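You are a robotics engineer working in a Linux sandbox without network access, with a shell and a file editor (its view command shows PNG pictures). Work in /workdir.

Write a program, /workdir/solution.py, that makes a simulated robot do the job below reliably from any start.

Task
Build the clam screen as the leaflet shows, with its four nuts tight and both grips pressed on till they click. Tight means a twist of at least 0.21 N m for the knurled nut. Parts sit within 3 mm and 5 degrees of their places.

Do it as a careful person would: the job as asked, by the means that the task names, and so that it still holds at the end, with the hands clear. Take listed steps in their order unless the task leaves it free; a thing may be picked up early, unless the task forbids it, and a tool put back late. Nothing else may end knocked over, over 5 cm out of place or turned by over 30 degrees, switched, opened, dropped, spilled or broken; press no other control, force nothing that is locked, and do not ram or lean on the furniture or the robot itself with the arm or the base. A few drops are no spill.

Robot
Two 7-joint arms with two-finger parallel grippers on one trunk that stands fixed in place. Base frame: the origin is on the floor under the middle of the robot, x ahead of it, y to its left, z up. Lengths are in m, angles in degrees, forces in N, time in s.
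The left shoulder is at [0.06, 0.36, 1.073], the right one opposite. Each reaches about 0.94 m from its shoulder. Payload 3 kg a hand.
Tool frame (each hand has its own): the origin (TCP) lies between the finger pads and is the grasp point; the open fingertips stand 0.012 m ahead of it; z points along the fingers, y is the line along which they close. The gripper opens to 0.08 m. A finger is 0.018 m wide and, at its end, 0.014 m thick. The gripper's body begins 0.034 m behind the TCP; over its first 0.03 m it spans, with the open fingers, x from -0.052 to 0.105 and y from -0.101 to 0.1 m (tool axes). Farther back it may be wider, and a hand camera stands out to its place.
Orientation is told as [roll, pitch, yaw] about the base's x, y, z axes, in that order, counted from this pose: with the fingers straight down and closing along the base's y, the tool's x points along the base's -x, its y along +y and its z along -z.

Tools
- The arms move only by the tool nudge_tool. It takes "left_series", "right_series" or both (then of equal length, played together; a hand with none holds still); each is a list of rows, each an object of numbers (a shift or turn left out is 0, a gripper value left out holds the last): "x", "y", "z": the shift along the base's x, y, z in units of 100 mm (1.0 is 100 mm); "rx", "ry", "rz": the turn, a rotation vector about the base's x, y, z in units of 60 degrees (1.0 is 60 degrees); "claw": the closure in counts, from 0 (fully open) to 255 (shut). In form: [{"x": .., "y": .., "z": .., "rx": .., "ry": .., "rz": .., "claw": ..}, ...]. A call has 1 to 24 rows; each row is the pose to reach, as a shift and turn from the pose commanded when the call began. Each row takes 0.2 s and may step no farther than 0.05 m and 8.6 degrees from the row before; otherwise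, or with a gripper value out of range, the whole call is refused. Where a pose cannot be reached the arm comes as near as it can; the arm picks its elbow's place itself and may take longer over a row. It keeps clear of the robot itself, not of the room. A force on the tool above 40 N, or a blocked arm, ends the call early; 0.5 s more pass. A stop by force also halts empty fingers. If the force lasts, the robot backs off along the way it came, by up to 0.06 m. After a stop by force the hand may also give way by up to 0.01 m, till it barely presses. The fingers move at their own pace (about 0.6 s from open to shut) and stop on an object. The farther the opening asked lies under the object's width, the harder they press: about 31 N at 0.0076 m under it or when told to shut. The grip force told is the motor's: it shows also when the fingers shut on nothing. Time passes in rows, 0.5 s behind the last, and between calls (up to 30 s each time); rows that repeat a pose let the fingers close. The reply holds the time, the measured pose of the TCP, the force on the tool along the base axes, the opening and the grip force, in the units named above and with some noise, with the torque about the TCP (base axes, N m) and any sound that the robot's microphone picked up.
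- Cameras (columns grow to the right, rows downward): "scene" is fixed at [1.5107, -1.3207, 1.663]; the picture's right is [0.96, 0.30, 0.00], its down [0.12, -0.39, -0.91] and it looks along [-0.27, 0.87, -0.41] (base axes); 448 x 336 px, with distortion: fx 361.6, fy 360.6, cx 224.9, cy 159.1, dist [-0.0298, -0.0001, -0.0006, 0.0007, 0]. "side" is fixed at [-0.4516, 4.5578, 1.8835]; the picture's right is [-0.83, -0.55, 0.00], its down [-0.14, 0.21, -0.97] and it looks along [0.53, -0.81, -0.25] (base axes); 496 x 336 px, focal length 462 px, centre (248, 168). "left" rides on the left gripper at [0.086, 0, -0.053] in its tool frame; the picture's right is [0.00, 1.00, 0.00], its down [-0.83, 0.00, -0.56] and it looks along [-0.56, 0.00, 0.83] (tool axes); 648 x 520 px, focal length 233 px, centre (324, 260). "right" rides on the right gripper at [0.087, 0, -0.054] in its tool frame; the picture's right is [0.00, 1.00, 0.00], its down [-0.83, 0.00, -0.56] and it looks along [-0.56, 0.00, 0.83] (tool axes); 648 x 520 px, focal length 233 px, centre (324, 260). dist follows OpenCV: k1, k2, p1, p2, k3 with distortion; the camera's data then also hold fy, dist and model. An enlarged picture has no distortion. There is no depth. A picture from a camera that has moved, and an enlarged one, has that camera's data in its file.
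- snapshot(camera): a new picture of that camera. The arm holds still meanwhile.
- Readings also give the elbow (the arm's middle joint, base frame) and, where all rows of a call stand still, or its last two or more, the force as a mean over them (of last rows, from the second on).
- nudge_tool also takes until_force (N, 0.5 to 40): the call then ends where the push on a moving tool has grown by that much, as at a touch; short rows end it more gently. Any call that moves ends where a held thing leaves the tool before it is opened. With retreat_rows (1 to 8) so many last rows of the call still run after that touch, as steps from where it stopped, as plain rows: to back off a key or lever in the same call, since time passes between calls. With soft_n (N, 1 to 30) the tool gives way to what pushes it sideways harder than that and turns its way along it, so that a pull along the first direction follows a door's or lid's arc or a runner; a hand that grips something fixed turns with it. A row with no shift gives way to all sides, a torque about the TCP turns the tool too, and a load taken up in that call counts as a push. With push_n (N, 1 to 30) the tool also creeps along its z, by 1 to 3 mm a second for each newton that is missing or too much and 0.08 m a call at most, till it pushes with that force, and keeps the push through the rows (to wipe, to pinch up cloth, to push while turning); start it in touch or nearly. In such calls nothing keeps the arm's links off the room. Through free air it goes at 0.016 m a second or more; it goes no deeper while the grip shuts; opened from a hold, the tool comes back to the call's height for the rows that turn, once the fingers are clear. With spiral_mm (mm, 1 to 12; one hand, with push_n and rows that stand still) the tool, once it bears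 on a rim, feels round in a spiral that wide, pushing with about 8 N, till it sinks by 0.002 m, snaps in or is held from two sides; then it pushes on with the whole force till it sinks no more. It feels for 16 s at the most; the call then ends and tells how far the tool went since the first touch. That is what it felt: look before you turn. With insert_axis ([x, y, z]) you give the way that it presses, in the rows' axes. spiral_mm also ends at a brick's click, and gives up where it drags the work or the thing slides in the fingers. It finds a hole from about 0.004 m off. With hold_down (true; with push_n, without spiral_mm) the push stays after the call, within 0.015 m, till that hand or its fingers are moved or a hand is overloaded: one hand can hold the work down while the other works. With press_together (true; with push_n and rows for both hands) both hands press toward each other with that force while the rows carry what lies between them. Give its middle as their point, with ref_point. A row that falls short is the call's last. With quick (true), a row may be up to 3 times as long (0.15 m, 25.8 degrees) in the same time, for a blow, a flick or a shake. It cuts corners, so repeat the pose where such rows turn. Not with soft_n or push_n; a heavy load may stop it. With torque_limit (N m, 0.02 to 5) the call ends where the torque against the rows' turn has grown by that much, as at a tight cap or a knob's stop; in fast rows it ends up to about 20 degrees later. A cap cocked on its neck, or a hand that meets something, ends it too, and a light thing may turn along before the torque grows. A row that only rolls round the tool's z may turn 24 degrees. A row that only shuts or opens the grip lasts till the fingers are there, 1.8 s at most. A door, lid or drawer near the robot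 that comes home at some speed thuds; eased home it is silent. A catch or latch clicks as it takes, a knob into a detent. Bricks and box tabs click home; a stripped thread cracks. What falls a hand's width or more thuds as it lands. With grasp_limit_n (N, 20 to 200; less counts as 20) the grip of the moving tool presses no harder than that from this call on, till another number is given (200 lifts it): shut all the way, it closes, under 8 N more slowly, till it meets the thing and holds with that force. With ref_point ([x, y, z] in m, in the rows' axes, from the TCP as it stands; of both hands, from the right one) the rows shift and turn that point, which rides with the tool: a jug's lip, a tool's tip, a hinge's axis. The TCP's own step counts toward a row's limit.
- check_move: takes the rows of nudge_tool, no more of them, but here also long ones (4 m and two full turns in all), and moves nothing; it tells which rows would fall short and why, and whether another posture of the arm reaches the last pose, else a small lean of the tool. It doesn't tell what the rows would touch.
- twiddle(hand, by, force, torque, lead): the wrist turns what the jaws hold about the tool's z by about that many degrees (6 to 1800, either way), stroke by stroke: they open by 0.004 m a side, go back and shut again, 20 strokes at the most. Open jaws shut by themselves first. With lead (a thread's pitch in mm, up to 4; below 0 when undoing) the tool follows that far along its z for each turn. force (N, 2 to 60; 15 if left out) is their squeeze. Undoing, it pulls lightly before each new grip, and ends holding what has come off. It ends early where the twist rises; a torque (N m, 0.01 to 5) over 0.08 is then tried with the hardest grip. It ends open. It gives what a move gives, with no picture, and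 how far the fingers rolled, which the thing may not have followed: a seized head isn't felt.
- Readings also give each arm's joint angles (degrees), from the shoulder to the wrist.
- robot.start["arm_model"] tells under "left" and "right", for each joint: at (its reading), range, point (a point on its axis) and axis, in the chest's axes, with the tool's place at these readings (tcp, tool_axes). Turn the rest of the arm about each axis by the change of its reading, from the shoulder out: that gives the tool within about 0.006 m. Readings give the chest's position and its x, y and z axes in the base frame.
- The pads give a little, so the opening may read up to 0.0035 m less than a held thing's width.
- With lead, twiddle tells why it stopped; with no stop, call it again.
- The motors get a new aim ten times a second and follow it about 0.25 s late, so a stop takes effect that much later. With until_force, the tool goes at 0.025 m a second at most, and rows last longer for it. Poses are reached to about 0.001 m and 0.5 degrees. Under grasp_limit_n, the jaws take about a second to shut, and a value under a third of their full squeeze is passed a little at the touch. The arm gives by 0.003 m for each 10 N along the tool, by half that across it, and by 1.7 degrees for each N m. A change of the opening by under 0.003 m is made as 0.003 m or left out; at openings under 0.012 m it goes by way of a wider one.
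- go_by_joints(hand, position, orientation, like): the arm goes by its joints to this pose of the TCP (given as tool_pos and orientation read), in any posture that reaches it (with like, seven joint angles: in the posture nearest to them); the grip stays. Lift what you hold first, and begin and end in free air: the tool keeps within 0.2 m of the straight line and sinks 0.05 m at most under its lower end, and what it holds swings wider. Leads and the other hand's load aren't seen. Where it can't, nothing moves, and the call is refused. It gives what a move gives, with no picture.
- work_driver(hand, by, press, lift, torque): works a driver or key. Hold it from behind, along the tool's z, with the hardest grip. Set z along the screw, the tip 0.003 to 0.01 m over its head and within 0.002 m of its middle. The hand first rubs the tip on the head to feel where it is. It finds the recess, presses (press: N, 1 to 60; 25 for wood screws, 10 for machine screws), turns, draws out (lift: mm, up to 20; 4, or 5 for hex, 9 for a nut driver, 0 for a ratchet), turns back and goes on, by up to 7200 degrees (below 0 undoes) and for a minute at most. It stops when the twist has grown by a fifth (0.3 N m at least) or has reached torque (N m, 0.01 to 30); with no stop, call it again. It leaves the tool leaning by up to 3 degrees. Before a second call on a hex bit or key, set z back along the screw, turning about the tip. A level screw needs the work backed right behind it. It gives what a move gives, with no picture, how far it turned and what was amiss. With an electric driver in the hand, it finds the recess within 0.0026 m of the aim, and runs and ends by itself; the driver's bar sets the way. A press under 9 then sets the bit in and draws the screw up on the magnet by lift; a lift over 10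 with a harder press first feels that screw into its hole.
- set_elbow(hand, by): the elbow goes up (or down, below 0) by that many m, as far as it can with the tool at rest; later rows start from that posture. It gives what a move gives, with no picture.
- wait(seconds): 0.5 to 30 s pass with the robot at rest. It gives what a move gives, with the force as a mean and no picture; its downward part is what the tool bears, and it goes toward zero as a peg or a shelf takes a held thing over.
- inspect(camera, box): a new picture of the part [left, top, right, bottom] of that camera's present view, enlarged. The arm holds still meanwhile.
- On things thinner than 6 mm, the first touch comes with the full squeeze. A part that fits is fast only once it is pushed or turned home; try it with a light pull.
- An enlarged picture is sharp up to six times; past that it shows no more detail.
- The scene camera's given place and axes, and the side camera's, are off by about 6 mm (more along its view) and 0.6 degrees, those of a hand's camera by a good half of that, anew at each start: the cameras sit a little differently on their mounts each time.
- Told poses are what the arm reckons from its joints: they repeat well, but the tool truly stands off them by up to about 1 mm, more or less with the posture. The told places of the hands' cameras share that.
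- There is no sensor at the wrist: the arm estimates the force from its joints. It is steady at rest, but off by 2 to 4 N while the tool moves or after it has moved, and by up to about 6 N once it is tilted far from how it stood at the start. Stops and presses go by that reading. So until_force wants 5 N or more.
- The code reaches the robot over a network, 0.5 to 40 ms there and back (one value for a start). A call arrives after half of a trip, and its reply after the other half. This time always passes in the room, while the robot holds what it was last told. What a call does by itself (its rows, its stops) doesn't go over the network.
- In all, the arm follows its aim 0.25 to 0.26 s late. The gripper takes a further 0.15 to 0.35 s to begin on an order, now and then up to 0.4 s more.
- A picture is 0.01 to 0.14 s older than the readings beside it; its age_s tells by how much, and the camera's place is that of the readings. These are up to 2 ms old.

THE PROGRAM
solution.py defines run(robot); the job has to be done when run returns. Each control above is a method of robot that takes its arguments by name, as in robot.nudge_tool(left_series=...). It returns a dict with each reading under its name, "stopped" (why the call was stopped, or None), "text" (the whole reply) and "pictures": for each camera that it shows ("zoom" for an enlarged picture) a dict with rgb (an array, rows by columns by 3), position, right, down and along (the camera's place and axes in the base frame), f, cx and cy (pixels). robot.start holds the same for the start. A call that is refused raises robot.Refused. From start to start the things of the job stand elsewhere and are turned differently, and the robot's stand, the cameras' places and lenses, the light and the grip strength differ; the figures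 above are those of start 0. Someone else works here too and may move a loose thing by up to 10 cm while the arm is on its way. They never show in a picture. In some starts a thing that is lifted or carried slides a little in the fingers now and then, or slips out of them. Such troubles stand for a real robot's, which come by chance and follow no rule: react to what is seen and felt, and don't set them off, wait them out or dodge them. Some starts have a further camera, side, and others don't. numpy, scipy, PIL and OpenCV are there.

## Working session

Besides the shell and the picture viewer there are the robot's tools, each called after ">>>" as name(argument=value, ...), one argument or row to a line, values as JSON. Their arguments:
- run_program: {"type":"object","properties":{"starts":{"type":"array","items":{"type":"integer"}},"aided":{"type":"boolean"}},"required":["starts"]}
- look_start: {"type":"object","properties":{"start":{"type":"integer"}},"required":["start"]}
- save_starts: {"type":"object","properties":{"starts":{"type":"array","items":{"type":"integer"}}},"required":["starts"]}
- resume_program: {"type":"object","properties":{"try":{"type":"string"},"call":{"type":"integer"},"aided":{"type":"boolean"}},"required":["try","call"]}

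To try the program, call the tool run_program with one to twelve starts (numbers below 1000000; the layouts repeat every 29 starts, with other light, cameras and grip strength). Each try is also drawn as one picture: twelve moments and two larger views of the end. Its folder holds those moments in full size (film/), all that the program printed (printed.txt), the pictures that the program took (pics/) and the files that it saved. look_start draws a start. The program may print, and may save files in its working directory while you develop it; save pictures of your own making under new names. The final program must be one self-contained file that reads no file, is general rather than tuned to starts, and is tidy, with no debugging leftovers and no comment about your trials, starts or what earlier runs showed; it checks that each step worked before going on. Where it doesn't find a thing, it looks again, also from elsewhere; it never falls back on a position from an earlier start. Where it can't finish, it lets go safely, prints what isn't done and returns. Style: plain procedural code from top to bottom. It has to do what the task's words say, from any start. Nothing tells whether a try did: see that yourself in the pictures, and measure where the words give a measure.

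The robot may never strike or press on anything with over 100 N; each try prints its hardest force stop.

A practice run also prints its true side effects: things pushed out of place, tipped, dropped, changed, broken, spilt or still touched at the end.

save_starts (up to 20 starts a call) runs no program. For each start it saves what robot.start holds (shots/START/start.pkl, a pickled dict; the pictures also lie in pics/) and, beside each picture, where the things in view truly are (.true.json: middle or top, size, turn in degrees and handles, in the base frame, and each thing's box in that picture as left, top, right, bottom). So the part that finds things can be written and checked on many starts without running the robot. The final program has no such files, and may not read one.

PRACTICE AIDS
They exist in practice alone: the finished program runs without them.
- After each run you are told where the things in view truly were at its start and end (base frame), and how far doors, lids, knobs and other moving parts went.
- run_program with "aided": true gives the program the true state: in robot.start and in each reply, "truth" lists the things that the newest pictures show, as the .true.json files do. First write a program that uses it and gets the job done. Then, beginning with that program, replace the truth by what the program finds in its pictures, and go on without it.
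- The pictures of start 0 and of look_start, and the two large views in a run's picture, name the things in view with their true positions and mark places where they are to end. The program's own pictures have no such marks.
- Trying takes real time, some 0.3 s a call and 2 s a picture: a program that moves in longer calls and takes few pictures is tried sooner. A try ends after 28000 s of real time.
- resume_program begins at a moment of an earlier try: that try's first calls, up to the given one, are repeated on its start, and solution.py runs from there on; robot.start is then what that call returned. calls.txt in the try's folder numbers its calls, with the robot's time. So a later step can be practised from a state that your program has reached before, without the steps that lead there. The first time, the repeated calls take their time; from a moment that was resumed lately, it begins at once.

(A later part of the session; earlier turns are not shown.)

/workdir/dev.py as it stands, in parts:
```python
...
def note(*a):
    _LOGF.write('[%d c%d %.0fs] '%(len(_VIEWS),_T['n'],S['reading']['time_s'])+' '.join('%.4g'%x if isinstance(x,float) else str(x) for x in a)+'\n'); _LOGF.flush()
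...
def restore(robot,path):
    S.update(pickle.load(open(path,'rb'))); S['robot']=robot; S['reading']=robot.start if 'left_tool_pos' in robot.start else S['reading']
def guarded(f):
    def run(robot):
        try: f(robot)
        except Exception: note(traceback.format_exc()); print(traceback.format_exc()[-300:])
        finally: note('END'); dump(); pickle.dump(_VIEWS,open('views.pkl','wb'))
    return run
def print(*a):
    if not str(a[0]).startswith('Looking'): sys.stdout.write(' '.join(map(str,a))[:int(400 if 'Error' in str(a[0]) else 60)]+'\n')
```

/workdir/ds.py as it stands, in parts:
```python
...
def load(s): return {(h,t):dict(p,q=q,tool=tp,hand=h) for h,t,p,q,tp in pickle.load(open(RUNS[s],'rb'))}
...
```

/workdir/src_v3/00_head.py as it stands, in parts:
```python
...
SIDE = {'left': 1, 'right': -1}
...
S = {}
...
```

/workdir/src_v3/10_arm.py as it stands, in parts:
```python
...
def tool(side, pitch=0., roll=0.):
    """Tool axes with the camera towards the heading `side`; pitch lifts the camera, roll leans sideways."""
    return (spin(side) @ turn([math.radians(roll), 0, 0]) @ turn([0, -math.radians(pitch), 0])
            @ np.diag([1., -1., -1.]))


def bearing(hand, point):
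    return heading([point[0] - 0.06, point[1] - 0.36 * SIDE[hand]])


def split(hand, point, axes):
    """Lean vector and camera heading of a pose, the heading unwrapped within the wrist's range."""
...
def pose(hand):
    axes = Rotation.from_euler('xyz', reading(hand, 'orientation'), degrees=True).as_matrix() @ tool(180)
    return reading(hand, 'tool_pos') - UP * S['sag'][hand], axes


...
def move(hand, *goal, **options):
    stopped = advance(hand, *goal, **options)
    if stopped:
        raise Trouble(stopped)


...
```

```bash
cd /workdir && cat src/80*.py src/90*.py dev.py e5.py ed.py st.py mk.sh sg.sh
```

```text
# ---------------------------------------------------------------- building

def make_seats():
    """The places of all parts in the order of the leaflet, in the frame's own axes."""
    seats = [make_part('blue', 0, v, 0.018, 0) for v in (-0.085, 0.085)]
    seats += [make_part('bar', 0.033 * i, 0, 0.022, 90) for i in range(-3, 4)]
    seats += [make_part('red', 0, v, 0.0305, 0) for v in (-0.085, 0.085)]
    seats += [make_part('nut', u, v, 0.044, 0) for u, v, _, _ in STUDS]
    seats += [dict(kind='grip', at=np.array([u, v, 0.040]), axes=turn([0, math.pi / 2, 0])) for u, v, _, _ in PEGS]
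    return [dict(seat, filled=False, fast=seat['kind'] not in ('nut', 'grip')) for seat in seats]


def seat_goal(seat, yaw, rise=0.):
    """The seat in the room, with its part turned and raised."""
    goal = on_frame(seat)
    return dict(goal, at=goal['at'] + UP * rise, axes=spin(yaw) @ goal['axes'], yaw=yaw)


def plan_part(seat):
    """The easiest (cost, hold, goal, hand, part) for filling a seat."""
    kind = seat['kind']
    goals = [seat_goal(seat, yaw, 0.008 * (kind == 'grip')) for yaw in range(0, 360, 20 if kind in ('nut', 'grip') else 180)]
    plans = [(np.inf, None, None, None, None)]
    for part in loose(kind):
        top = heights(things(but=part))
        for hand in SIDE:
            if reach_from(hand, part['at']) < 0.95:
                ways = ways_to_take(hand, part, True)[:24 if kind == 'nut' else 90]
                plans.append((*best_way(hand, ways, goals, top), hand, part))
    return min(plans, key=lambda plan: plan[0])


def sight_held(hand, view):
    """Notes where a held strip really sits in the fingers, and masks the held part in the view."""
    check_hold(hand)
    kind = S['hold'][hand]['kind']
    if kind in ('blue', 'red'):
        part = fit([view], carried(hand), 0.008, (0.01, 6), strip_rims(kind))
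        point, axes = view['tool']
        note('held', brief(part), 'shift', ((part['at'] - carried(hand)['at']) @ axes * 1000).round(2), Rotation.from_matrix(axes.T @ part['axes'] @ carried(hand)['axes'].T @ axes).as_rotvec(degrees=True).round(2))  #D
        if part['seen'] > 0.5:
            S['hold'][hand] = dict(S['hold'][hand], at=(part['at'] - point) @ axes, axes=axes.T @ part['axes'])
    note('carried', kind, errors(carried(hand)), 'w', reading(hand, 'gripper_width'), reading(hand, 'grasp_force'))  #D
    view['hidden'] = [corners(carried(hand))]


def sight_frame(views):
    before = make_frame(place_of(S['frame']))
    frame = fit(views, before, 0.005, (0.00002, 0.01), frame_rims())
    note('frame', brief(frame), errors(frame), (frame['doubt'][[0, 1, 5]] * 1000).round(2))  #D
    if frame['seen'] < 0.35 or apart(frame, before) > 0.008:
        raise Trouble('the frame is not where it was seen')
    S['frame'] = frame


def hover(hand, point, axes):
    """Goes to a pose over the frame, measuring the frame and any held part on the way."""
    across, back = unit(at_height(axes[:, 1], 0)) * 0.045, at_height(axes[:, 2], 0) * -0.05
    views = []
    for spot in (back + min(point + across, point - across, key=lambda p: np.linalg.norm(p - S['frame']['at'])), point):
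        travel(hand, spot, axes)
        views.append(dict(look(hand), hidden=[]))
        if S['hold'][hand]:
            sight_held(hand, views[-1])
        views[-1]['hidden'] += [corners(on_frame(seat)) for seat in built('nut', 'grip')]
    sight_frame(views)


def circle_down(hand, point, axes, depth, radius):
    """Sinks in small circles, a strip swinging its far end too, so that the held part finds its post or notch."""
    hold = S['hold'][hand]
    strip = hold['kind'] in ('blue', 'red')
    pivot = axes @ max(placed(hold, [(0.135, 0, 0), (-0.135, 0, 0)]), key=lambda hole: hole[0]) * strip
    poses = []
    for i in range(1, 25):
        swing = spin(0.55 * math.sin(i * math.pi / 6) * strip)
        poses.append((point + pivot - swing @ pivot + towards(45 * i) * radius - UP * depth * i / 24, swing @ axes))
    return play({hand: poses}, until_force=13)['stopped']


def put_in(hand, seat, yaw):
    """Lowers the held part into its seat, a nut as far as its thread and a grip part of the way, and lets go."""
    def pose_over(rise):
        return tool_pose(seat_goal(seat, yaw, rise), S['hold'][hand])

    # Heights over the seat: where the part meets its stud, notch or peg, how far it is lowered, and how far it must get.
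    entry, end, enough = {'blue': (0.039, -0.001, 0.003), 'red': (0.023, -0.001, 0.003), 'bar': (0.010, 0, 0.003),
                          'nut': (0.014, 0.004, 0.0095), 'grip': (0.023, 0.008, 0.013)}[seat['kind']]
    clear = 0.791 - corners(on_frame(seat))[:, 2].min()
    for radius in (0.0008, 0.0013, 0.0018):
        hover(hand, *pose_over(clear))
        if not advance(hand, *pose_over(entry + 0.001), step=0.005, until_force=12):
            show(hand, 'entry')  #D
            circle_down(hand, *pose_over(entry + 0.001), 0.007, radius)
            note('felt %.1f' % ((pose(hand)[0][2] - pose_over(0)[0][2]) * 1000), reading(hand, 'contact_force'), bool(S['reading']['stopped']))  #D
            advance(hand, *pose_over(end), step=0.003, until_force=8)
        note('down %.1f' % ((pose(hand)[0][2] - pose_over(0)[0][2]) * 1000), reading(hand, 'contact_force'), bool(S['reading']['stopped']))  #D
        check_hold(hand)
        if pose(hand)[0][2] - pose_over(0)[0][2] < enough:
            break
        move(hand, at_height(pose(hand)[0], pose_over(clear + 0.02)[0][2]), step=0.005)
    else:
        raise Trouble('a %s does not go into its seat' % NAME[seat['kind']])
    seat['filled'] = True
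    S['failed'].pop()
    if seat['kind'] == 'nut':
        S['hold'][hand] = None
        screw_down(hand, seat)
    elif seat['kind'] == 'grip':
        let_go(hand, 0.02)
    else:
        let_go(hand, 0.007)
        seat['filled'] = is_seated([look(hand)], seat)
        if not seat['filled']:
            raise Trouble('a %s is not seen in its seat' % NAME[seat['kind']])


def draw_rack(hand):
    """Where bars lie beyond reach, draws their rack a little nearer by the bar that the hand has just gripped."""
    farthest = max([reach_from(hand, bar['at']) for bar in loose('bar')], default=0)
    if farthest < 0.852 or S['rack drawn'] or len(loose('bar')) < 2:
        return
    S['rack drawn'] = True
    start = carried(hand)['at']
    shift = towards(bearing(hand, start)) * -min(farthest - 0.83, 0.042)
    move(hand, S['aim'][hand][0] + shift, step=0.003, until_force=20)
    show(hand, 'drawn')  #D
    for part in loose('bar') + [S['origin'][hand]]:
        part['at'] = part['at'] + shift
    move(hand, S['aim'][hand][0] + towards(bearing(hand, start)) * 0.001)


def fill(seat):
    """Brings a part to its seat or, where none can be brought as things lie, makes that possible."""
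    cost, hold, goal, hand, part = plan_part(seat)
    kind = seat['kind']
    if hand:
        note('plan', cost, hand, brief(part), brief(goal), np.degrees(split(hand, *tool_pose(part, hold))[0]).round())  #D
        if take(hand, part, hold):
            if kind == 'bar':
                draw_rack(hand)
            lift(hand)
            put_in(hand, seat, goal['yaw'])
    elif not loose(kind):
        raise Trouble('a %s is not in sight' % NAME[kind])
    elif not bring_frame():
        if kind not in ('nut', 'grip'):
            raise Trouble('the hands cannot get at a %s' % NAME[kind])
        user = min(SIDE, key=lambda hand: reach_from(hand, on_frame(seat)['at']))
        shift_part(min(loose(kind), key=lambda part: reach_from(user, part['at'])), [user], footprint(S['frame'], 0.03))


# ---------------------------------------------------------------- making fast

def reach_for(seat, rise, width):
    """Brings the handier hand, pointing down, over a nut or grip on the frame; returns the hand."""
    point = on_frame(seat)['at'] + UP * rise
    top = heights(S['loose'] + [S['frame']] + [on_frame(other) for other in built() if other is not seat])
    options = []
    for hand in SIDE:
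        poses = [(point, tool(bearing(hand, point) + side * SIDE[hand])) for side in range(45, 240, 15)]
        options += [(cost + reach_from(hand, point), hand, axes) for cost, (_, axes) in zip(strain(hand, poses, top, width), poses)]
    cost, hand, axes = min(options, key=lambda option: option[0])
    if not np.isfinite(cost):
        raise Trouble('the hands cannot get at a %s on the frame' % NAME[seat['kind']])
    travel(hand, point + UP * 0.06, axes, width)
    hover(hand, point + UP * 0.05, axes)
    return hand


def screw_down(hand, seat):
    """Runs down and tightens the nut between the fingers."""
    lowest = on_frame(seat)['at'][2] + 0.005
    for _ in range(7):
        snug = act('twiddle', hand=hand, by=1800, lead=1.0, torque=TIGHT)['stopped']
        S['aim'][hand] = pose(hand)
        show(hand, 'twiddle')  #D
        if pose(hand)[0][2] < lowest:
            snug = True
            move(hand, at_height(pose(hand)[0], lowest + 0.001))
        if snug and tighten(hand, seat):
            seat['fast'] = True
            move(hand, S['aim'][hand][0] + UP * 0.04, step=0.02)
            return
    raise Trouble('a nut does not get tight')


def tighten(hand, seat):
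    """Turns a snug nut on with the hardest grip till the pads slip; tells whether the twist is then a tight nut's."""
    point = S['aim'][hand][0]
    start = tool(bearing(hand, point) + 135 * SIDE[hand] + 30)
    felt = []
    for limit in [{}] * 4 + [dict(torque_limit=TIGHT)] * 3:
        move(hand, point, start, 0.042)
        if abs(set_jaws(hand, 0) - SIZE['nut'][0]) > 0.004:
            seat['filled'] = False
            raise Trouble('a nut is not on its stud')
        force = reading(hand, 'grasp_force')  #D
        felt.append(bool(play({hand: [(point, spin(-8 * i) @ start) for i in range(1, 7)]}, **limit)['stopped']))
        set_jaws(hand, 0.042)
    look(hand); note('twists', force, felt, [t['yaw'] for t in _T['truth'] if t['name'] == 'knurled nut' and np.linalg.norm(t['centre'] - point) < 0.02])  #D
    return sum(felt[4:]) >= 2


def press_home(seat):
    """Presses the grip that stands on its peg with the fingertips till it clicks."""
    hand = reach_for(seat, 0.045, 0)
    head = on_frame(seat)['at'] + UP * 0.044
    move(hand, head + UP * 0.028, step=0.01, until_force=12)
    touched = advance(hand, head - UP * 0.006, step=0.003, until_force=6)
    note('touch %.1f' % ((pose(hand)[0][2] - head[2]) * 1000), touched, S['sounds'][-60:])  #D
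    seat['filled'] = bool(touched)
    for push in (24, 30, 30) if touched else ():
        play({hand: [S['aim'][hand]] * 12}, push_n=push)
        note('pressed %.1f' % ((pose(hand)[0][2] - head[2]) * 1000), reading(hand, 'contact_force'))  #D
        seat['fast'] = S['sounds'].count('snap') > sum(other['fast'] for other in built('grip'))
        if seat['fast']:
            break
    move(hand, head + UP * 0.04, step=0.02)
    if not seat['fast']:
        raise Trouble('a grip does not click home')


def fasten(seat):
    if seat['kind'] == 'grip':
        press_home(seat)
    else:
        hand = reach_for(seat, 0.009, 0.042)
        move(hand, on_frame(seat)['at'] + UP * 0.009, step=0.005, until_force=9)
        screw_down(hand, seat)


# ---------------------------------------------------------------- the job

def get_ready():
    """Raises the hands, learns the table and calibrates the hands' cameras."""
    together({hand: home(hand) for hand in SIDE}, 0.045, 0.08)
    views = survey_views()
    for view in views[::2]:
        learn_table(view)
    S['top'] = table_top(views)
    marks = []
    for nut in find_nuts(views, S['top'] > 0):
        if nut['seen'] > 0.3 and all(np.linalg.norm(at_height(nut['at'], 0.738) - mark) > 0.02 for mark in marks):
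            marks.append(at_height(nut['at'], 0.738))
    if not marks:
        raise Trouble('no nut is in sight')
    for hand in reversed(SIDE):
        calibrate(hand, np.array(marks))
    views = [mounted(view) for view in views]
    S['top'] = table_top(views)
    take_stock(views)


def free_hands():
    """Puts back what a hand still holds, and raises the hands out of the work."""
    for hand in SIDE:
        S['aim'][hand] = pose(hand)
    for hand in SIDE:
        if S['hold'][hand] and reading(hand, 'gripper_width') > 0.002:
            set_down(hand, S['origin'][hand])
        S['hold'][hand] = None
        if pose(hand)[0][2] < 0.82:
            let_go(hand, 0.007)


def build():
    """Takes the leaflet's next step until none is left."""
    idle = 0
    while next_seat():
        seat, count = next_seat(), len(built())
        if seat['filled']:
            fasten(seat)
            continue
        if not built():
            bring_frame()
        fill(seat)
        idle = idle + 1 if len(built()) == count else 0
        if idle > 5:
            raise Trouble('the work does not advance')
        if not idle and len(built(seat['kind'])) == NEEDED[seat['kind']]: checkpoint(seat['kind'])  #D


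def run(robot):
    S.update(robot=robot, reading=robot.start, sounds='', usual={}, seats=make_seats(), loose=[], failed=[], origin={},
             ground=np.full(GRID.shape[:2], TABLE), mount={hand: np.zeros(6) for hand in SIDE},
             sag=dict.fromkeys(SIDE, 0.), hold=dict.fromkeys(SIDE))
    S['rack drawn'] = False
    S['aim'] = {hand: pose(hand) for hand in SIDE}
    work()


def work():
    setbacks = []
    while next_seat() and setbacks.count(len(built())) < 6:
        try:
            if 'frame' in S:
                free_hands()
                take_stock(survey_views((0, -0.03, 0.03)[len(setbacks) % 3]))
            else:
                get_ready()
            checkpoint('stock%d' % len(setbacks))  #D
            build()
        except (Trouble, S['robot'].Refused) as trouble:
            note('TROUBLE', trouble, where())  #D
            print('Looking again:', str(trouble)[:70])
            setbacks.append(len(built()))
    for hand in SIDE:
        try:
            free_hands()
            park(hand)
        except (Trouble, S['robot'].Refused) as trouble:
            print('The %s hand is not parked: %s' % (hand, trouble))
    left = [NAME[seat['kind']] for seat in S['seats'] if not (seat['filled'] and seat['fast'])]
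    print('Not in place or not fast: %s.' % ', '.join(left) if left else 'The screen is built.')


import pickle,sys,traceback
_LOGF=open('log.txt','w'); _VIEWS=[]; _T={'truth':[],'n':0}
np.set_printoptions(precision=4,suppress=True,linewidth=250)
_NAME={'frame':'screen frame','blue':'notched strip','red':'clamp strip','bar':'screen bar','nut':'knurled nut','grip':'hand grip'}
def note(*a):
    _LOGF.write('[%d c%d %.0fs] '%(len(_VIEWS),_T['n'],S['reading']['time_s'])+' '.join('%.4g'%x if isinstance(x,float) else str(x) for x in a)+'\n'); _LOGF.flush()
def watch(name,r):
    _T['n']+=1
    if name=='snapshot': _T['truth']=r.get('truth') or []
    for l in r['text'].splitlines():
        if l.startswith('heard') or 'left the' in l or 'slip' in l: note('!!',name,l[:200])
def where():
    return ' < '.join(f.name for f in traceback.extract_tb(sys.exc_info()[2])[:0:-1])
def errors(p):
    c=[t for t in _T['truth'] if t['name']==_NAME[p['kind']]]
    if not c: return '-'
    t=min(c,key=lambda t:np.linalg.norm(t['centre']-p['at']));e=(np.array(t['centre'])-p['at'])*1000
    if p['kind']=='frame': e[2]=0
    if np.abs(e).max()>40: return 'X'
    dy=wrap(t['yaw']+(90 if p['kind']=='bar' else 0)-heading(p['axes'][:,0]),180)
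    return 'E%.0f,%.0f,%.0f'%tuple(e)+('' if p['kind']=='nut' else ' y%.0f'%dy)+' t%d'%t['tilt']
def extra(r):
    std=('time_s','left_','right_','chest','left joints','right joints','truth','stopped')
    return ' | '.join(l for l in r['text'].split('\n') if not l.startswith(std))[:260]
def show(h,tag=''):
    r=S['reading']; d=(pose(h)[0]-S['aim'][h][0])*1000
    note(tag,h[0],pose(h)[0],'off',d.round(1),'F',r[h+'_contact_force'],'T',r[h+'_wrist_torque'],'w',r[h+'_gripper_width'],r[h+'_grasp_force'],(r['stopped'] or '')[:90],extra(r))
def brief(p):
    return '%s %s y%.2f t%.1f%s'%(p['kind'],p['at'],heading(p['axes'][:,0]),np.degrees(np.arcsin(np.clip(p['axes'][2,0],-1,1))),' seen %.2f miss %.2f'%(p['seen'],p['miss']) if 'seen' in p else '')+(' other %.2f'%p['other'] if 'other' in p else '')
def keep(v):
    v={k:x for k,x in v.items() if k not in('layers','rgb')}|{'png':cv2.imencode('.png',v['rgb'],[cv2.IMWRITE_PNG_COMPRESSION,1])[1],'truth':_T['truth'],'held':S['hold'][v['hand']],'frame':S.get('frame'),'filled':[s['filled'] for s in S['seats']]}
    _VIEWS.append(v)
def dump(name='state'):
    pickle.dump({k:v for k,v in S.items() if k!='robot'},open(name+'.pkl','wb'))
def checkpoint(name):
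    note('CHECKPOINT',name); dump(name)
def restore(robot,path):
    S.update(pickle.load(open(path,'rb'))); S['robot']=robot; S['reading']=robot.start if 'left_tool_pos' in robot.start else S['reading']
def guarded(f):
    def run(robot):
        try: f(robot)
        except Exception: note(traceback.format_exc()); print(traceback.format_exc()[-300:])
        finally: note('END'); dump(); pickle.dump(_VIEWS,open('views.pkl','wb'))
    return run
def print(*a):
    if not str(a[0]).startswith('Looking'): sys.stdout.write(' '.join(map(str,a))[:int(400 if 'Error' in str(a[0]) else 60)]+'\n')
run=guarded(run)
def sub(f,a,b,n=1):
    f='/workdir/src/'+f if not f.startswith('/') else f
    import glob; f=glob.glob(f+'*')[0]
    s=open(f).read(); assert s.count(a)>=1,(f,a); assert n==0 or s.count(a)==n,(f,a,s.count(a)); open(f,'w').write(s.replace(a,b))
def func(f,name,new):
    import glob,re; f=glob.glob('/workdir/src/'+f+'*')[0]; s=open(f).read()
    i=s.index('def '+name+'('); m=re.search(r'\n\n\n',s[i:]); j=i+m.end() if m else len(s)
    open(f,'w').write(s[:i]+(new.strip('\n')+'\n\n\n' if new.strip() else '')+s[j:])
def add(f,new):
    import glob; f=glob.glob('/workdir/src/'+f+'*')[0]; open(f,'a').write(new.strip('\n')+'\n\n\n')
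import pickle,glob,numpy as np,cv2,os
from ds import grid
def lib():
    g={}
    exec(''.join(open(f).read() for f in sorted(glob.glob('/workdir/src/*.py'))),g); return g
def state(run):
    return pickle.load(open(glob.glob(f'/workdir/runs/{run}{"" if "start" in run else "*"}/state.pkl')[0],'rb'))
def rect(g,v,origin,ex,ey,nx,ny,res,tick=0.005):
    a=(np.arange(nx)-nx/2+.5)*res;b=(np.arange(ny)-ny/2+.5)*res
    P=np.array(origin)+a[None,:,None]*np.array(ex)-b[:,None,None]*np.array(ey)
    im=g['sample'](v,v['rgb'],P).copy()
    im=np.clip(255*(im/255.)**0.8,0,255).astype(np.uint8)
    for i in range(-100,101):
        for j in range(-100,101):
            x=int(nx/2+i*tick/res);y=int(ny/2-j*tick/res)
            if 0<=x<nx and 0<=y<ny: im[y,x]=(0,255,0);
            if i==0 and j==0: cv2.drawMarker(im,(x,y),(255,0,0),cv2.MARKER_CROSS,9)
    return im
def views(run):
    V=pickle.load(open(glob.glob(f'/workdir/runs/{run}{"" if "start" in run else "*"}/views.pkl')[0],'rb'))
    class L(list):
        def __getitem__(s,i):
            if isinstance(i,slice): return [s[k] for k in range(*i.indices(len(s)))]
            v=list.__getitem__(s,i);return dict(v,rgb=cv2.imdecode(v['png'],1),layers={})
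    return L(V)
class R: start=pickle.load(open('/workdir/shots/0/start.pkl','rb'))
def setup(run,name='state'):
    g=lib();g['S'].update(pickle.load(open(glob.glob(f'/workdir/runs/{run}{"" if "start" in run else "*"}/{name}.pkl')[0],'rb')));g['S']['robot']=R
    np.set_printoptions(precision=4,suppress=True,linewidth=200)
    g['note']=print;g['brief']=lambda p:'%s %s y%.2f t%.1f%s'%(p['kind'],p['at'],g['heading'](p['axes'][:,0]),np.degrees(np.arcsin(p['axes'][2,0])),' seen %.2f miss %.2f'%(p['seen'],p['miss']) if 'seen' in p else '')
    return g,g['S'],views(run)
def overlay(g,v,part,rims=None,span=0.0015,z=2,im=None):
    im=cv2.resize(v['rgb'],None,fx=z,fy=z,interpolation=cv2.INTER_CUBIC) if im is None else im
    for rim,m in rims or [(g['rim_of'](part['kind']),(g['MATERIAL'][part['kind']],))]:
        l,e,n,gr,mass=g['edge_marks'](v,g['layer'](v,m),part,rim,span)
        for a,b,c in zip(g['project'](v,g['placed'](part,l))*z,g['project'](v,e)*z,mass):
            cv2.circle(im,tuple(int(x) for x in a),3,(0,255,0),1)
            if c>0.3: cv2.circle(im,tuple(int(x) for x in b),1,(255,255,0),-1)
    return im
def inhand(g,v,hold):
    p,a=v['tool'];return dict(hold,at=p+a@hold['at'],axes=a@hold['axes'])
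#!/bin/bash
cd /workdir; cat src/*.py dev.py "$@" > solution.py; python3 -m py_compile solution.py
#!/bin/bash
# sg.sh run from to [width]: log lines between two view counts
awk -v a=$2 -v b=$3 '{n=substr($1,2)+0; if($1~/^\[/ && n>=a && n<=b && $4!="CHECKPOINT") print}' /workdir/runs/$1/log.txt | sed 's/ s\]/]/; s/head pan.*//; s/  */ /g' | cut -c1-${4:-230}
```

```bash
cd /workdir && grep -n "TROUBLE" runs/022_start10/log.txt | head -5 | cut -c1-200; n=$(grep -n "TROUBLE" runs/022_start10/log.txt | grep "fell short" | head -1 | cut -d: -f1); sed -n "$((n-6)),$((n+3))p" runs/022_start10/log.txt | cut -c1-420; ls runs/022_start10; python3 -c "
import pickle
s=pickle.load(open('shots/0/start.pkl','rb'));print(s['arm_model']['left']['range'],s['arm_model']['right']['range'])"
```

```text
204:[105 c502 1514s] TROUBLE an arm fell short play < advance < move < tighten < screw_down < put_in < fill < build
205:[105 c505 1518s] TROUBLE an arm fell short play < travel < survey_views
206:[105 c506 1518s] TROUBLE an arm fell short play < travel < survey_views
207:[105 c507 1519s] TROUBLE an arm fell short play < travel < survey_views
208:[105 c508 1520s] TROUBLE an arm fell short play < travel < survey_views
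[105 c494 1377s] frame frame [0.6648 0.0196 0.73  ] y90.34 t0.0 seen 0.95 miss 0.44 E-1,-1,0 y1 t0 [0.19 0.12 1.58]
[105 c495 1378s] entry r [ 0.5803 -0.1157  0.794 ] off [-0.3  0.2 -0.5] F [-0.6, 0.4, 0.1] T [-0.21, -0.09, 0.02] w 0.0267 29.9  
[105 c497 1384s] felt 7.0 [-2.9 -1.   0.4] False
[105 c498 1385s] down 5.8 [-3.6 -0.9  4.9] False
[105 c499 1448s] twiddle r [ 0.5808 -0.1161  0.7824] off [0. 0. 0.] F [-0.7, 0.7, -1.2] T [-0.23, -0.07, -0.12] w 0.042 0.1  fingers rolled: 960.0 | strokes: 6
[105 c500 1510s] twiddle r [ 0.5802 -0.1162  0.7789] off [0. 0. 0.] F [-0.4, 0.8, 0.3] T [-0.21, -0.06, -0.27] w 0.042 0.1  fingers rolled: 900.0 | strokes: 6
[105 c502 1514s] TROUBLE an arm fell short play < advance < move < tighten < screw_down < put_in < fill < build
[105 c505 1518s] TROUBLE an arm fell short play < travel < survey_views
[105 c506 1518s] TROUBLE an arm fell short play < travel < survey_views
[105 c507 1519s] TROUBLE an arm fell short play < travel < survey_views
bar.pkl
blue.pkl
calls.txt
film
film.png
log.txt
pics
printed.txt
red.pkl
solution.py
state.pkl
stock0.pkl
views.pkl
[[-164.0, 164.0], [-99.0, 99.0], [-164.0, 164.0], [6.0, 174.0], [-164.0, 164.0], [-33.0, 179.0], [-209.0, 119.0]] [[-164.0, 164.0], [-99.0, 99.0], [-164.0, 164.0], [6.0, 174.0], [-164.0, 164.0], [-33.0, 179.0], [-209.0, 119.0]]
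```

```bash
cd /workdir && cat lg.py; cat pv.py; head -c 1500 runs/022_start10/calls.txt
```

```text
import sys,re,glob
def story(f,limit=900):
    out=[];kind=''
    for l in open(f):
        m=re.match(r'\[(\d+) c(\d+) (\d+)s\] (.*)',l)
        if not m: 
            if 'Error' in l: out.append('EXC:'+l.strip()[:80])
            continue
        v,c,t,x=m.groups();w=x.split()
        if w[0]=='plan': out.append('|%s%s@%s'%(w[2][0].upper(),w[3][:2],v))
        elif w[0]=='shift': out.append('|sh@'+v)
        elif w[0]=='down': out.append('' if abs(float(w[1]))<3 else w[1])
        elif w[0]=='drag': out.append('|DRAG')
        elif w[0]=='drawn': out.append('drawn')
        elif w[0]=='twiddle': out.append('tw')
        elif w[0]=='twists': out.append('T')
        elif w[0] in('touch','pressed'): out.append(w[0][0]+w[1])
        elif w[0]=='TROUBLE': out.append('<<%s@%s c%s>>'%(' '.join(w[1:])[:44],v,c))
        elif w[0]=='!!': out.append('!'+' '.join(w[2:]).replace('stopped in row','')[:38]+'!')
        elif w[0]=='END': out.append('END %ss'%t)
    return ' '.join(out)[:limit]
if __name__=='__main__':
    lim=int(sys.argv[2]) if len(sys.argv)>2 else 900
    for f in sorted(glob.glob('/workdir/runs/%s*/log.txt'%sys.argv[1]),key=lambda f:int(f.split('start')[1].split('/')[0])):
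        print(f.split('start')[1].split('/')[0],story(f,lim))
# pv.py run i,j,k [scale] [crop x0,y0,x1,y1]
from st import *
import sys
V=views(sys.argv[1]);idx=[int(i) for i in sys.argv[2].split(',')];sc=float(sys.argv[3]) if len(sys.argv)>3 else 0.5
c=[int(x) for x in sys.argv[4].split(',')] if len(sys.argv)>4 else (0,0,648,520)
grid([V[i]['rgb'][c[1]:c[3],c[0]:c[2]] for i in idx],min(len(idx),4),scale=sc)
1 3.0 s nudge_tool
2 7.5 s nudge_tool
3 7.5 s snapshot
4 10.6 s nudge_tool
5 10.6 s snapshot
6 14.4 s nudge_tool
7 18.1 s nudge_tool
8 18.1 s snapshot
9 20.5 s nudge_tool
10 20.5 s snapshot
11 24.5 s nudge_tool
12 24.6 s snapshot
13 26.4 s nudge_tool
14 26.4 s snapshot
15 29.8 s nudge_tool
16 29.8 s snapshot
17 32.8 s nudge_tool
18 32.9 s snapshot
19 35.0 s nudge_tool
20 35.0 s snapshot
21 37.9 s nudge_tool
22 37.9 s snapshot
23 41.8 s nudge_tool
24 44.1 s go_by_joints
25 47.2 s nudge_tool
26 47.2 s snapshot
27 49.6 s nudge_tool
28 49.6 s snapshot
29 52.6 s nudge_tool
30 52.6 s snapshot
31 55.5 s nudge_tool
32 55.5 s snapshot
33 58.7 s nudge_tool
34 58.7 s snapshot
35 60.5 s nudge_tool
36 60.5 s snapshot
37 63.0 s nudge_tool
38 63.0 s snapshot
39 81.2 s nudge_tool
40 81.2 s snapshot
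41 82.4 s nudge_tool
42 82.4 s snapshot
43 84.1 s nudge_tool
44 86.2 s nudge_tool
45 87.9 s nudge_tool
46 89.6 s nudge_tool
47 94.1 s nudge_tool
48 95.7 s nudge_tool
49 98.2 s nudge_tool
50 99.7 s nudge_tool
51 101.0 s nudge_tool
52 108.5 s nudge_tool
53 108.5 s snapshot
54 110.5 s nudge_tool
55 110.5 s snapshot
56 112.1 s nudge_tool
57 115.0 s nudge_tool
58 116.7 s nudge_tool
59 118.4 s nudge_tool
60 120.9 s nudge_tool
61 123.4 s nudge_tool
62 125.2 s nudge_tool
63 126.5 s nudge_tool
64 132.2 s nudge_tool
65 132.2 s snapshot
66 133.6 s nudge_tool
67 133.6 s snapshot
68 135.2 s nudge_tool
69 137.3 s nudge_tool
70 139.1 s nudge_tool
71 140.8 s nudge_tool
72 143.9 s nudge_tool
73 146.4 s nudge_tool
```

```bash
cd /workdir && cat > e6.py <<'EOF'
def run(robot):
    restore(robot,'/workdir/runs/022_start10/red.pkl')
    for h in SIDE: S['aim'][h]=pose(h)
    h='right'
    note(robot.start['text'])
    note(split(h,*pose(h)), bearing(h,pose(h)[0]))
    point=S['aim'][h][0]
    start = tool(bearing(h, point) + 135 * SIDE[h] + 30)
    try: move(h,point,start,0.042)
    except Trouble as t: note(t)
    note(S['reading']['text'])
    note(split(h,*pose(h)))
run=guarded(run)
EOF
./mk.sh e6.py
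```

```text
(no output)
```

>>> resume_program(
  try="022_start10",
  call=500,
  aided=true,
)

```text
start 10: the program ran to its end; ended at 1512 s after 1 calls; force stops 0; side effects: none; picture: runs/023_start10/film.png
truly, at the start (base frame, m): screen frame middle [0.787, -0.007, 0.749], turned -90.0 degrees; notched strip middle [0.798, 0.244, 0.74], turned 0.0 degrees; clamp strip middle [0.799, 0.298, 0.736], turned 0.0 degrees; notched strip middle [0.799, 0.352, 0.74], turned 0.0 degrees; clamp strip middle [0.749, 0.414, 0.734], turned 175.0 degrees; screen bar middle [0.655, -0.398, 0.738], turned 18.0 degrees; screen bar middle [0.696, -0.385, 0.738], turned 18.0 degrees; screen bar middle [0.737, -0.372, 0.738], turned 18.0 degrees; screen bar middle [0.778, -0.359, 0.738], turned 18.0 degrees; screen bar middle [0.819, -0.345, 0.738], turned 18.0 degrees; screen bar middle [0.86, -0.332, 0.738], turned 18.0 degrees; screen bar middle [0.902, -0.319, 0.738], turned -162.0 degrees; hand grip middle [0.731, 0.174, 0.732], turned 176.0 degrees; hand grip middle [0.617, -0.01, 0.732], turned -91.0 degrees; knurled nut middle [0.655, 0.16, 0.729], turned 23.0 degrees; knurled nut middle [0.555, -0.063, 0.729], turned 133.0 degrees
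truly, at the end (base frame, m): screen frame middle [0.665, 0.019, 0.749], turned -89.0 degrees; notched strip middle [0.58, 0.019, 0.748], turned 91.0 degrees; clamp strip middle [0.58, 0.018, 0.76], turned -89.0 degrees; notched strip middle [0.75, 0.02, 0.748], turned -89.0 degrees; clamp strip middle [0.75, 0.02, 0.76], turned -89.0 degrees; screen bar middle [0.667, -0.08, 0.752], turned 90.0 degrees; screen bar middle [0.666, -0.047, 0.752], turned 90.0 degrees; screen bar middle [0.665, -0.014, 0.752], turned 90.0 degrees; screen bar middle [0.665, 0.019, 0.752], turned 90.0 degrees; screen bar middle [0.665, 0.052, 0.752], turned 90.0 degrees; screen bar middle [0.665, 0.085, 0.752], turned 90.0 degrees; screen bar middle [0.665, 0.118, 0.752], turned -90.0 degrees; hand grip middle [0.749, 0.491, 0.732], turned 0.0 degrees; hand grip middle [0.581, -0.256, 0.732], turned -71.0 degrees; knurled nut middle [0.578, 0.153, 0.774], turned 95.0 degrees; knurled nut middle [0.581, -0.117, 0.775], turned -156.0 degrees
```

```bash
cd /workdir && grep -v "^truth" runs/023_start10/log.txt | cut -c1-400
```

```text
[0 c0 1510s] time_s: 1510.3
left_tool_pos: [0.4499, 0.4198, 1.0498]
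left_orientation: [-0.1, 0.0, -90.1]
left_contact_force: [0.6, 0.9, 0.1]
left_mean force: [0.4, 0.89, 0.19]
left_wrist_torque: [-0.23, 0.33, 0.06]
left_gripper_width: 0.0417
left_grasp_force: 0.0
left_joint angles: [-8.2, -25.5, -0.5, 148.0, -0.2, 57.6, -98.6]
left_elbow: [-0.001, 0.352, 1.394]
right_tool_pos: [0.5805, -0.1163, 0.7786]
right_orientation: [0.5, 0.2, -111.3]
right_contact_force: [-0.4, 0.8, 0.3]
right_mean force: [-0.77, 0.94, 0.31]
right_wrist_torque: [-0.21, -0.06, -0.27]
right_gripper_width: 0.042
right_grasp_force: 0.0
right_joint angles: [48.3, 35.8, -21.5, 119.7, 26.0, 28.5, 118.8]
right_elbow: [0.247, -0.196, 1.2849]
chest position: [-0.0001, 0.0001, 1.073]
chest axes: [[1.0, 0.0, 0.0], [0.0, 1.0, 0.0], [0.0, 0.0, 1.0]]
fingers rolled: 900.0
strokes: 6
[0 c0 1510s] (array([ 0.0001, -0.0094,  0.    ]), 68.69912732894979) 25.09
[0 c1 1512s] an arm fell short
[0 c1 1512s] time_s: 1512.0
left_tool_pos: [0.4498, 0.42, 1.0498]
left_orientation: [-0.1, 0.0, -90.0]
left_contact_force: [0.2, 0.0, 1.2]
left_wrist_torque: [-0.21, 0.16, 0.09]
left_gripper_width: 0.0417
left_grasp_force: 0.1
left_joint angles: [-8.2, -25.5, -0.5, 148.0, -0.2, 57.6, -98.6]
left_elbow: [-0.001, 0.352, 1.394]
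right_tool_pos: [0.5808, -0.1153, 0.7791]
right_orientation: [-0.2, 0.2, -138.2]
right_contact_force: [-0.9, 0.2, -0.1]
right_wrist_torque: [-0.18, -0.03, -0.08]
right_gripper_width: 0.042
right_grasp_force: 0.0
right_joint angles: [92.4, 80.1, -73.9, 113.8, 87.4, 71.4, 118.5]
right_elbow: [0.126, -0.042, 1.1052]
right hand out of reach, approached as far as the arm can: row 4 (row 4: joint 7 at its end (1 is at the shoulder); short by 0.0 m and 6.0 degrees)
right joints allow a turn about the tool's z of: [0.0, -330.0]
chest position: [-0.0002, 0.0001, 1.073]
chest axes: [[1.0, 0.0001, 0.0], [-0.0001, 1.0, 0.0], [0.0, 0.0, 1.0]]
[0 c1 1512s] (array([ 0.0049, -0.0003,  0.    ]), 41.80034906655929)
[0 c1 1512s] END
```

```bash
cd /workdir && for s in 0 1 2 3 4 6 8 9 10 11 12 13; do echo -n "$s: "; grep " carried " runs/022_start$s/log.txt | awk '{gsub(/\[/,"",$1); e=$6; if(e~/^E/){split(substr(e,2),a,","); m=0; for(i=1;i<=3;i++){v=a[i]<0?-a[i]:a[i]; if(v>m)m=v}; if(m>=3) printf "%s:%s %s %s %s| ",$1,$5,$6,$7,$8}}' | cut -c1-700; echo; done; ./sg.sh 022_start8 95 112 200
```

```text
0: 69:bar E-2,-0,-3 y6 t91| 70:bar E-1,1,-3 y6 t91| 

1: 40:blue E0,1,-3 y-0 t1| 

2: 
3: 34:blue E0,-4,1 y1 t0| 

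4: 83:red E-1,0,-4 y-0 t4| 

6: 
8: 
9: 
10: 
11: 
12: 
13: 96:red E-0,-1,-4 y0 t1| 97:red E0,-2,5 y0 t5| 

[95 c393 856s] carried nut X w 0.0269 39.9
[95 c393 856s] frame frame [ 0.6548 -0.0301 0.73 ] y98.64 t0.0 seen 0.88 miss 0.64 E0,-1,0 y0 t0 [0.1 0.18 1.76]
[95 c394 857s] entry r [ 0.7589 -0.1508 0.7942] off [-0.2 0. -0.3] F [-1.0, 1.7, 0.0] T [-0.23, 0.09, 0.06] w 0.0269 40.2 
[95 c396 863s] felt 7.6 [-5.9 1.4 0.6] False
[95 c397 864s] down 7.6 [-4.4 1.7 6.3] False
[95 c398 926s] twiddle r [ 0.7589 -0.151 0.7851] off [0. 0. 0.] F [-0.8, 1.1, 0.1] T [-0.16, -0.18, 0.01] w 0.0418 0.1 fingers rolled: 940.0 | strokes: 6
[95 c399 989s] twiddle r [ 0.7587 -0.1507 0.7815] off [0. 0. 0.] F [-0.3, 1.4, 0.0] T [0.03, 0.02, 0.03] w 0.0418 0 fingers rolled: 900.0 | strokes: 6
[95 c400 1057s] twiddle r [ 0.7576 -0.1517 0.7817] off [0. 0. 0.] F [-1.6, 1.9, 1.2] T [-0.24, -0.21, -0.09] w 0.0418 0.1 the twist at the wrist rose to the torque asked for fingers rolled: 426.0 | st
[96 c429 1105s] twists 39.7 [False, False, False, False, True, False, True] []
[96 c430 1107s] plan 1.605 left nut [0.5519 0.1493 0.7299] y-0.00 t-0.0 seen 0.97 miss 0.71 nut [0.5505 0.0906 0.774 ] y98.64 t0.0 [-0. 0. 0.]
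[98 c435 1116s] take left nut [0.5519 0.1493 0.7299] y-0.00 t-0.0 seen 0.97 miss 0.71 -> nut [0.5528 0.1481 0.729 ] y-0.00 t0.0 seen 0.96 miss 1.13 X hold [0. 0. 0.0055] 0.042 1.605
[98 c438 1121s] gripped l [0.5522 0.1481 0.7342] off [-0.6 -0. -0.3] F [1.2, 0.0, 1.6] T [-0.02, 0.17, 0.1] w 0.0269 39.8 
[99 c442 1131s] carried nut X w 0.0262 39.8
[100 c444 1133s] carried nut X w 0.0262 40.3
[100 c444 1133s] frame frame [ 0.6543 -0.0302 0.73 ] y98.28 t-0.0 seen 0.82 miss 1.29 E1,0,0 y-0 t0 [0.1 0.13 1.56]
[100 c445 1134s] down 18.5 [0.8 0.9 0.2] True
[101 c448 1137s] carried nut X w 0.0262 39.5
[102 c450 1138s] carried nut X w 0.0262 40.0
[102 c450 1138s] frame frame [ 0.6544 -0.029 0.73 ] y98.12 t-0.0 seen 0.54 miss 2.16 E2,-0,0 y-1 t0 [0.14 0.13 1.69]
[102 c451 1140s] down 26.2 [-0.4 0.1 0.5] True
[103 c454 1142s] carried nut X w 0.0262 40.3
[104 c456 1144s] carried nut X w 0.0262 39.4
[104 c456 1144s] frame frame [ 0.6566 -0.028 0.73 ] y97.11 t0.0 seen 0.96 miss 0.59 E-1,-1,0 y-0 t0 [0.1 0.12 1.43]
[104 c457 1145s] down 26.0 [ 0.1 -1.3 -0.2] True
[104 c458 1146s] TROUBLE a nut does not go into its seat put_in < fill < build
[104 c460 1153s] !! nudge_tool stopped in row 8 (left hand): the held thing left the tool; the commanded pose is now the measured one
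[104 c460 1153s] TROUBLE stopped in row 8 (left hand): the held thing left the tool; the commanded pose is now the measured one travel < set_down < free_hands
[108 c473 1180s] stock frame [ 0.6562 -0.0277 0.7294] y97.09 t0.0 seen 0.87 miss 0.47 nu gr gr ['E0,-1,-2 t0', 'E1,-1,-0 y81 t88', 'E0,-1,0 y-81 t88']
[108 c473 1180s] plan 1.628 right nut [ 0.5929 -0.2572 0.7308] y0.00 t-0.0 seen 1.00 miss 0.69 nut [0.5552 0.0958 0.7735] y97.09 t0.0 [ 0. 0. -0.]
[110 c478 1193s] take right nut [ 0.5929 -0.2572 0.7308] y0.00 t-0.0 seen 1.00 miss 0.69 -> nut [ 0.5931 -0.2575 0.729 ] y-0.00 t-0.0 seen 1.00 miss 0.96 E-0,-1,-0 t0 hold [0. 0. 0.0055] 0.042 1.628
[110 c481 1199s] gripped r [ 0.5931 -0.2579 0.7344] off [-0. -0.4 -0.1] F [-0.8, 0.9, 1.0] T [-0.07, -0.02, -0.13] w 0.0269 40.1 
[111 c484 1204s] carried nut E0,-1,-0 t0 w 0.0269 40.2
[112 c486 1205s] carried nut E0,-1,-0 t0 w 0.0269 39.8
[112 c486 1205s] frame frame [ 0.6558 -0.0281 0.73 ] y97.11 t-0.0 seen 0.96 miss 0.69 E0,-1,0 y-0 t0 [0.18 0.13 1.63]
[112 c487 1207s] entry r [0.5545 0.0953 0.7946] off [-0.3 -0.1 0.1] F [-1.3, 1.2, -0.1] T [-0.19, -0.17, 0.02] w 0.0269 40.3 
[112 c489 1212s] felt 7.6 [-1.4 1.4 0. ] False
[112 c490 1214s] down 5.8 [-0.4 2.8 0.3] True
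[112 c491 1277s] twiddle r [0.5547 0.0963 0.7832] off [0. 0. 0.] F [-0.6, 0.7, -0.1] T [0.02, -0.01, -0.02] w 0.0418 0 fingers rolled: 1050.0 | strokes: 7
[112 c492 1340s] twiddle r [0.5542 0.0956 0.7812] off [0. 0. 0.] F [-1.9, 1.6, 0.5] T [-0.26, -0.07, -0.14] w 0.0418 0.2 fingers rolled: 900.0 | strokes: 6
[112 c493 1375s] twiddle r [0.5541 0.0955 0.7806] off [0. 0. 0.] F [-0.7, 2.4, 0.6] T [-0.09, -0.18, -0.16] w 0.0422 0 the twist at the wrist rose to the torque asked for fingers rolled: 209.0 | strok
```

```bash
cd /workdir && python3 pv.py 022_start8 98,99,100,110 1.2 200,200,450,420
```

```text
(no output)
```

View /workdir/v/a.png

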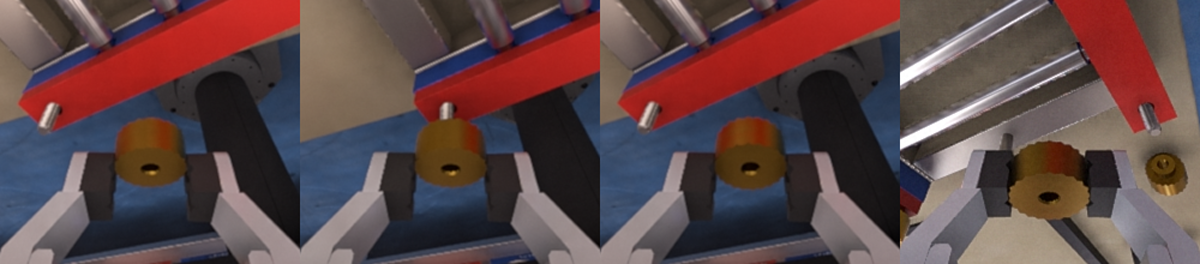

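```bash
cd /workdir && cat > t26.py <<'EOF'
import re,glob,numpy as np
for f in sorted(glob.glob('runs/02[0-2]_start*/log.txt')):
    for l in open(f):
        m=re.match(r'\[(\d+) c\d+ \d+s\] held (\w+) .*seen ([\d.]+) miss ([\d.]+) shift \[(.*?)\] \[(.*?)\]',l)
        if m:
            s=np.array(m[5].split(),float);r=np.array(m[6].split(),float)
            if np.abs(s).max()>1.8 or np.abs(r).max()>1.3 or float(m[3])<0.6: print(f[5:-8],m[1],m[2],m[3],s,r)
EOF
python3 t26.py; grep -h "left the tool\|do not hold\|has left" runs/02[0-2]_start*/log.txt | grep TROUBLE | cut -c1-170; grep -c "" runs/022_start0/log.txt; ./sg.sh 022_start0 86 100 170 | head -50
```

```text
022_start0 49 blue 1.00 [-2.04 -0.31  5.03] [-0.16  1.42  0.28]
022_start0 50 blue 0.65 [-0.88  0.45  2.  ] [ 0.06  1.01 -0.13]
022_start0 90 red 0.75 [-0.15 -0.5   2.08] [0.   0.64 0.19]
022_start0 98 red 0.88 [-0.77  0.17  2.98] [-0.    3.39 -0.06]
022_start0 99 red 0.81 [-0.05  2.84  2.65] [-0.18  2.28 -2.98]
022_start0 100 red 0.71 [ 1.34 -2.21 10.05] [ 0.76 10.09  2.24]
022_start0 101 red 0.71 [ 0.51 -0.1   1.98] [0.03 0.44 0.1 ]
022_start1 34 blue 1.00 [0.36 0.38 2.1 ] [ 0.    0.44 -0.27]
022_start1 39 blue 0.50 [1.83 0.25 3.05] [ 0.    0.86 -0.2 ]
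022_start1 40 blue 0.33 [ 1.95 -0.59  0.15] [ 0.   -0.33  0.17]
022_start10 39 blue 1.00 [ 0.3  -0.56  4.12] [-0.04  1.77  0.2 ]
022_start10 79 red 1.00 [ 0.21  0.17 -4.12] [-0.   -1.14 -0.22]
022_start10 80 red 1.00 [ 0.05 -0.75  1.94] [-0.    0.54  0.31]
022_start11 32 blue 0.96 [-0.06  0.2   2.39] [-0.    0.44 -0.07]
022_start11 37 blue 1.00 [ 0.25 -0.25  2.39] [0.   0.64 0.16]
022_start11 82 red 1.00 [-0.4  -0.36  1.99] [0.   0.57 0.43]
022_start12 39 blue 1.00 [ 0.06 -0.61  1.94] [-0.    1.28  0.36]
022_start13 83 red 1.00 [ 0.05 -0.63  2.38] [-0.    0.74  0.26]
022_start13 97 red 1.00 [ 0.28  0.55 -1.33] [ 0.18 -3.25 -0.25]
022_start13 98 red 0.88 [ 4.65 -0.46 -5.46] [-0.08 -3.67  0.13]
022_start3 34 blue 0.60 [ 3.11 -0.71  1.31] [0.06 0.9  0.23]
022_start3 35 blue 0.75 [-4.43  0.31  1.84] [-0.04  0.24 -0.14]
022_start3 39 blue 0.96 [-0.1  -0.52  3.21] [-0.1   1.64  0.27]
022_start3 40 blue 0.50 [-0.07  0.7   1.57] [ 0.08  0.51 -0.25]
022_start4 43 blue 0.75 [-0.99  0.29  2.97] [-0.02  0.89  0.03]
022_start4 44 blue 0.50 [-0.17 -0.22  0.54] [-0.04  0.14  0.07]
022_start4 84 red 0.79 [-1.12  0.32  3.31] [ 0.06  0.83 -0.1 ]
022_start6 88 red 1.00 [ 0.44 -0.13  4.83] [-0.    2.92  0.16]
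022_start9 96 red 1.00 [-0.23 -0.33  1.3 ] [ 0.05  1.41 -0.3 ]
[23 c72 149s] TROUBLE the fingers do not hold the grip check_hold < take < shift_part < bring_frame < build
[42 c150 310s] TROUBLE stopped in row 6 (left hand): the held thing left the tool; the commanded pose is now the measured one move < lift < fill < build
[101 c384 720s] TROUBLE the fingers do not hold the nut check_hold < take < fill < build
[27 c96 198s] TROUBLE the fingers do not hold the grip check_hold < take < shift_part < bring_frame < build
[19 c47 91s] TROUBLE stopped in row 8 (left hand): the held thing left the tool; the commanded pose is now the measured one travel < set_down < shift_part < bring_frame <
[104 c460 1153s] TROUBLE stopped in row 8 (left hand): the held thing left the tool; the commanded pose is now the measured one travel < set_down < free_hands
192
[86 c321 607s] seated bar 1 0.96 1.4
[86 c321 607s] plan 2.524 left red [0.7869 0.2143 0.7354] y-0.70 t0.0 seen 0.99 miss 0.33 red [ 0.7597 -0.0196 0.7605] y-89.37 t-0.0 [-0. -0. 0.]
[88 c326 616s] take left red [0.7869 0.2143 0.7354] y-0.70 t0.0 seen 0.99 miss 0.33 -> red [0.7874 0.2144 0.7359] y-0.78 t-0.0 seen 0.91 miss 0.59 E-0,-0,0 y-0 t0 hold [-
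[88 c329 622s] gripped l [0.7215 0.2151 0.7453] off [ 0.1 -0.2 0.4] F [0.2, 0.0, 0.5] T [0.12, -0.01, -0.03] w 0.0213 30.9 
[89 c332 627s] held red [ 0.7155 -0.0198 0.7963] y-88.95 t0.6 seen 0.79 miss 0.87 shift [ 0.77 0.54 -0.83] [ 0. -0.4 -0.15]
[89 c332 627s] carried red E-0,-0,-0 y-0 t0 w 0.0213 31.1
[90 c334 628s] held red [ 0.7591 -0.0193 0.7949] y-89.44 t-0.1 seen 0.75 miss 1.04 shift [-0.15 -0.5 2.08] [0. 0.64 0.19]
[90 c334 628s] carried red E-0,0,1 y0 t0 w 0.0213 30.8
[90 c334 628s] frame frame [ 0.6746 -0.0204 0.73 ] y90.58 t-0.0 seen 0.61 miss 1.08 E0,0,0 y0 t0 [0.06 0.21 1.28]
[90 c335 629s] entry l [0.7584 0.046 0.7943] off [-0.5 0.1 -0.1] F [-0.9, 1.4, 0.7] T [-0.02, -0.16, 0.09] w 0.0213 31 
[90 c337 635s] felt 17.4 [ 1.6 0.2 -1.3] False
[90 c338 637s] down -0.2 [0.7 0.8 1.5] False
[91 c341 640s] seated red 1 1.00 0.2
[91 c341 640s] TROUBLE the hands cannot get at a clamp strip fill < build
[95 c353 662s] seated red 4 0.00 0.0
[95 c353 662s] stock frame [ 0.6741 -0.0202 0.7304] y90.66 t0.1 seen 0.81 miss 0.56 re nu nu nu nu gr gr ['E-1,1,-1 y0 t0', 'X', 'E-0,0,-2 t0', 'E-1,1,-2 t0', 'X', 'E-0,0
[95 c353 662s] plan 2.175 left red [0.7809 0.4372 0.7247] y28.62 t0.2 seen 1.00 miss 0.05 red [ 0.5891 -0.0212 0.7609] y90.66 t0.1 [ 0. -0. 0.]
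[97 c358 675s] take left red [0.7809 0.4372 0.7247] y28.62 t0.2 seen 1.00 miss 0.05 -> red [0.7809 0.4376 0.7244] y28.70 t-0.1 seen 1.00 miss 0.09 E-1,0,-0 y0 t0 hold [-0
[97 c361 681s] gripped l [0.8254 0.4622 0.7332] off [ 0.7 0.6 -0.1] F [-0.4, 0.1, 1.5] T [0.07, -0.23, -0.08] w 0.0213 31.1 
[98 c364 687s] held red [ 0.6341 -0.021 0.793 ] y90.46 t3.2 seen 0.88 miss 0.50 shift [-0.77 0.17 2.98] [-0. 3.39 -0.06]
[98 c364 687s] carried red E-0,0,-1 y1 t4 w 0.0213 31.0
[99 c366 689s] held red [ 0.5945 -0.0216 0.7915] y94.99 t5.4 seen 0.81 miss 0.82 shift [-0.05 2.84 2.65] [-0.18 2.28 -2.98]
[99 c366 689s] carried red E-0,1,-1 y0 t7 w 0.022 31.4
[99 c366 689s] frame frame [ 0.674 -0.0203 0.73 ] y90.72 t-0.0 seen 0.86 miss 0.60 E1,0,0 y0 t0 [0.07 0.16 1.34]
[99 c367 690s] entry l [0.5898 0.0317 0.795 ] off [1.7 1. 1. ] F [5.3, 2.2, 1.5] T [-0.28, -0.14, 0.81] w 0.0227 30.9 
[99 c369 696s] felt 19.0 [2.9 1.8 3.5] False
[99 c370 697s] down 17.1 [4.9 0.7 0.7] True
[100 c373 701s] held red [ 0.6285 -0.0177 0.7845] y86.75 t10.0 seen 0.71 miss 0.27 shift [ 1.34 -2.21 10.05] [ 0.76 10.09 2.24]
[100 c373 701s] carried red E-1,1,-0 y0 t11 w 0.0213 30.6
```

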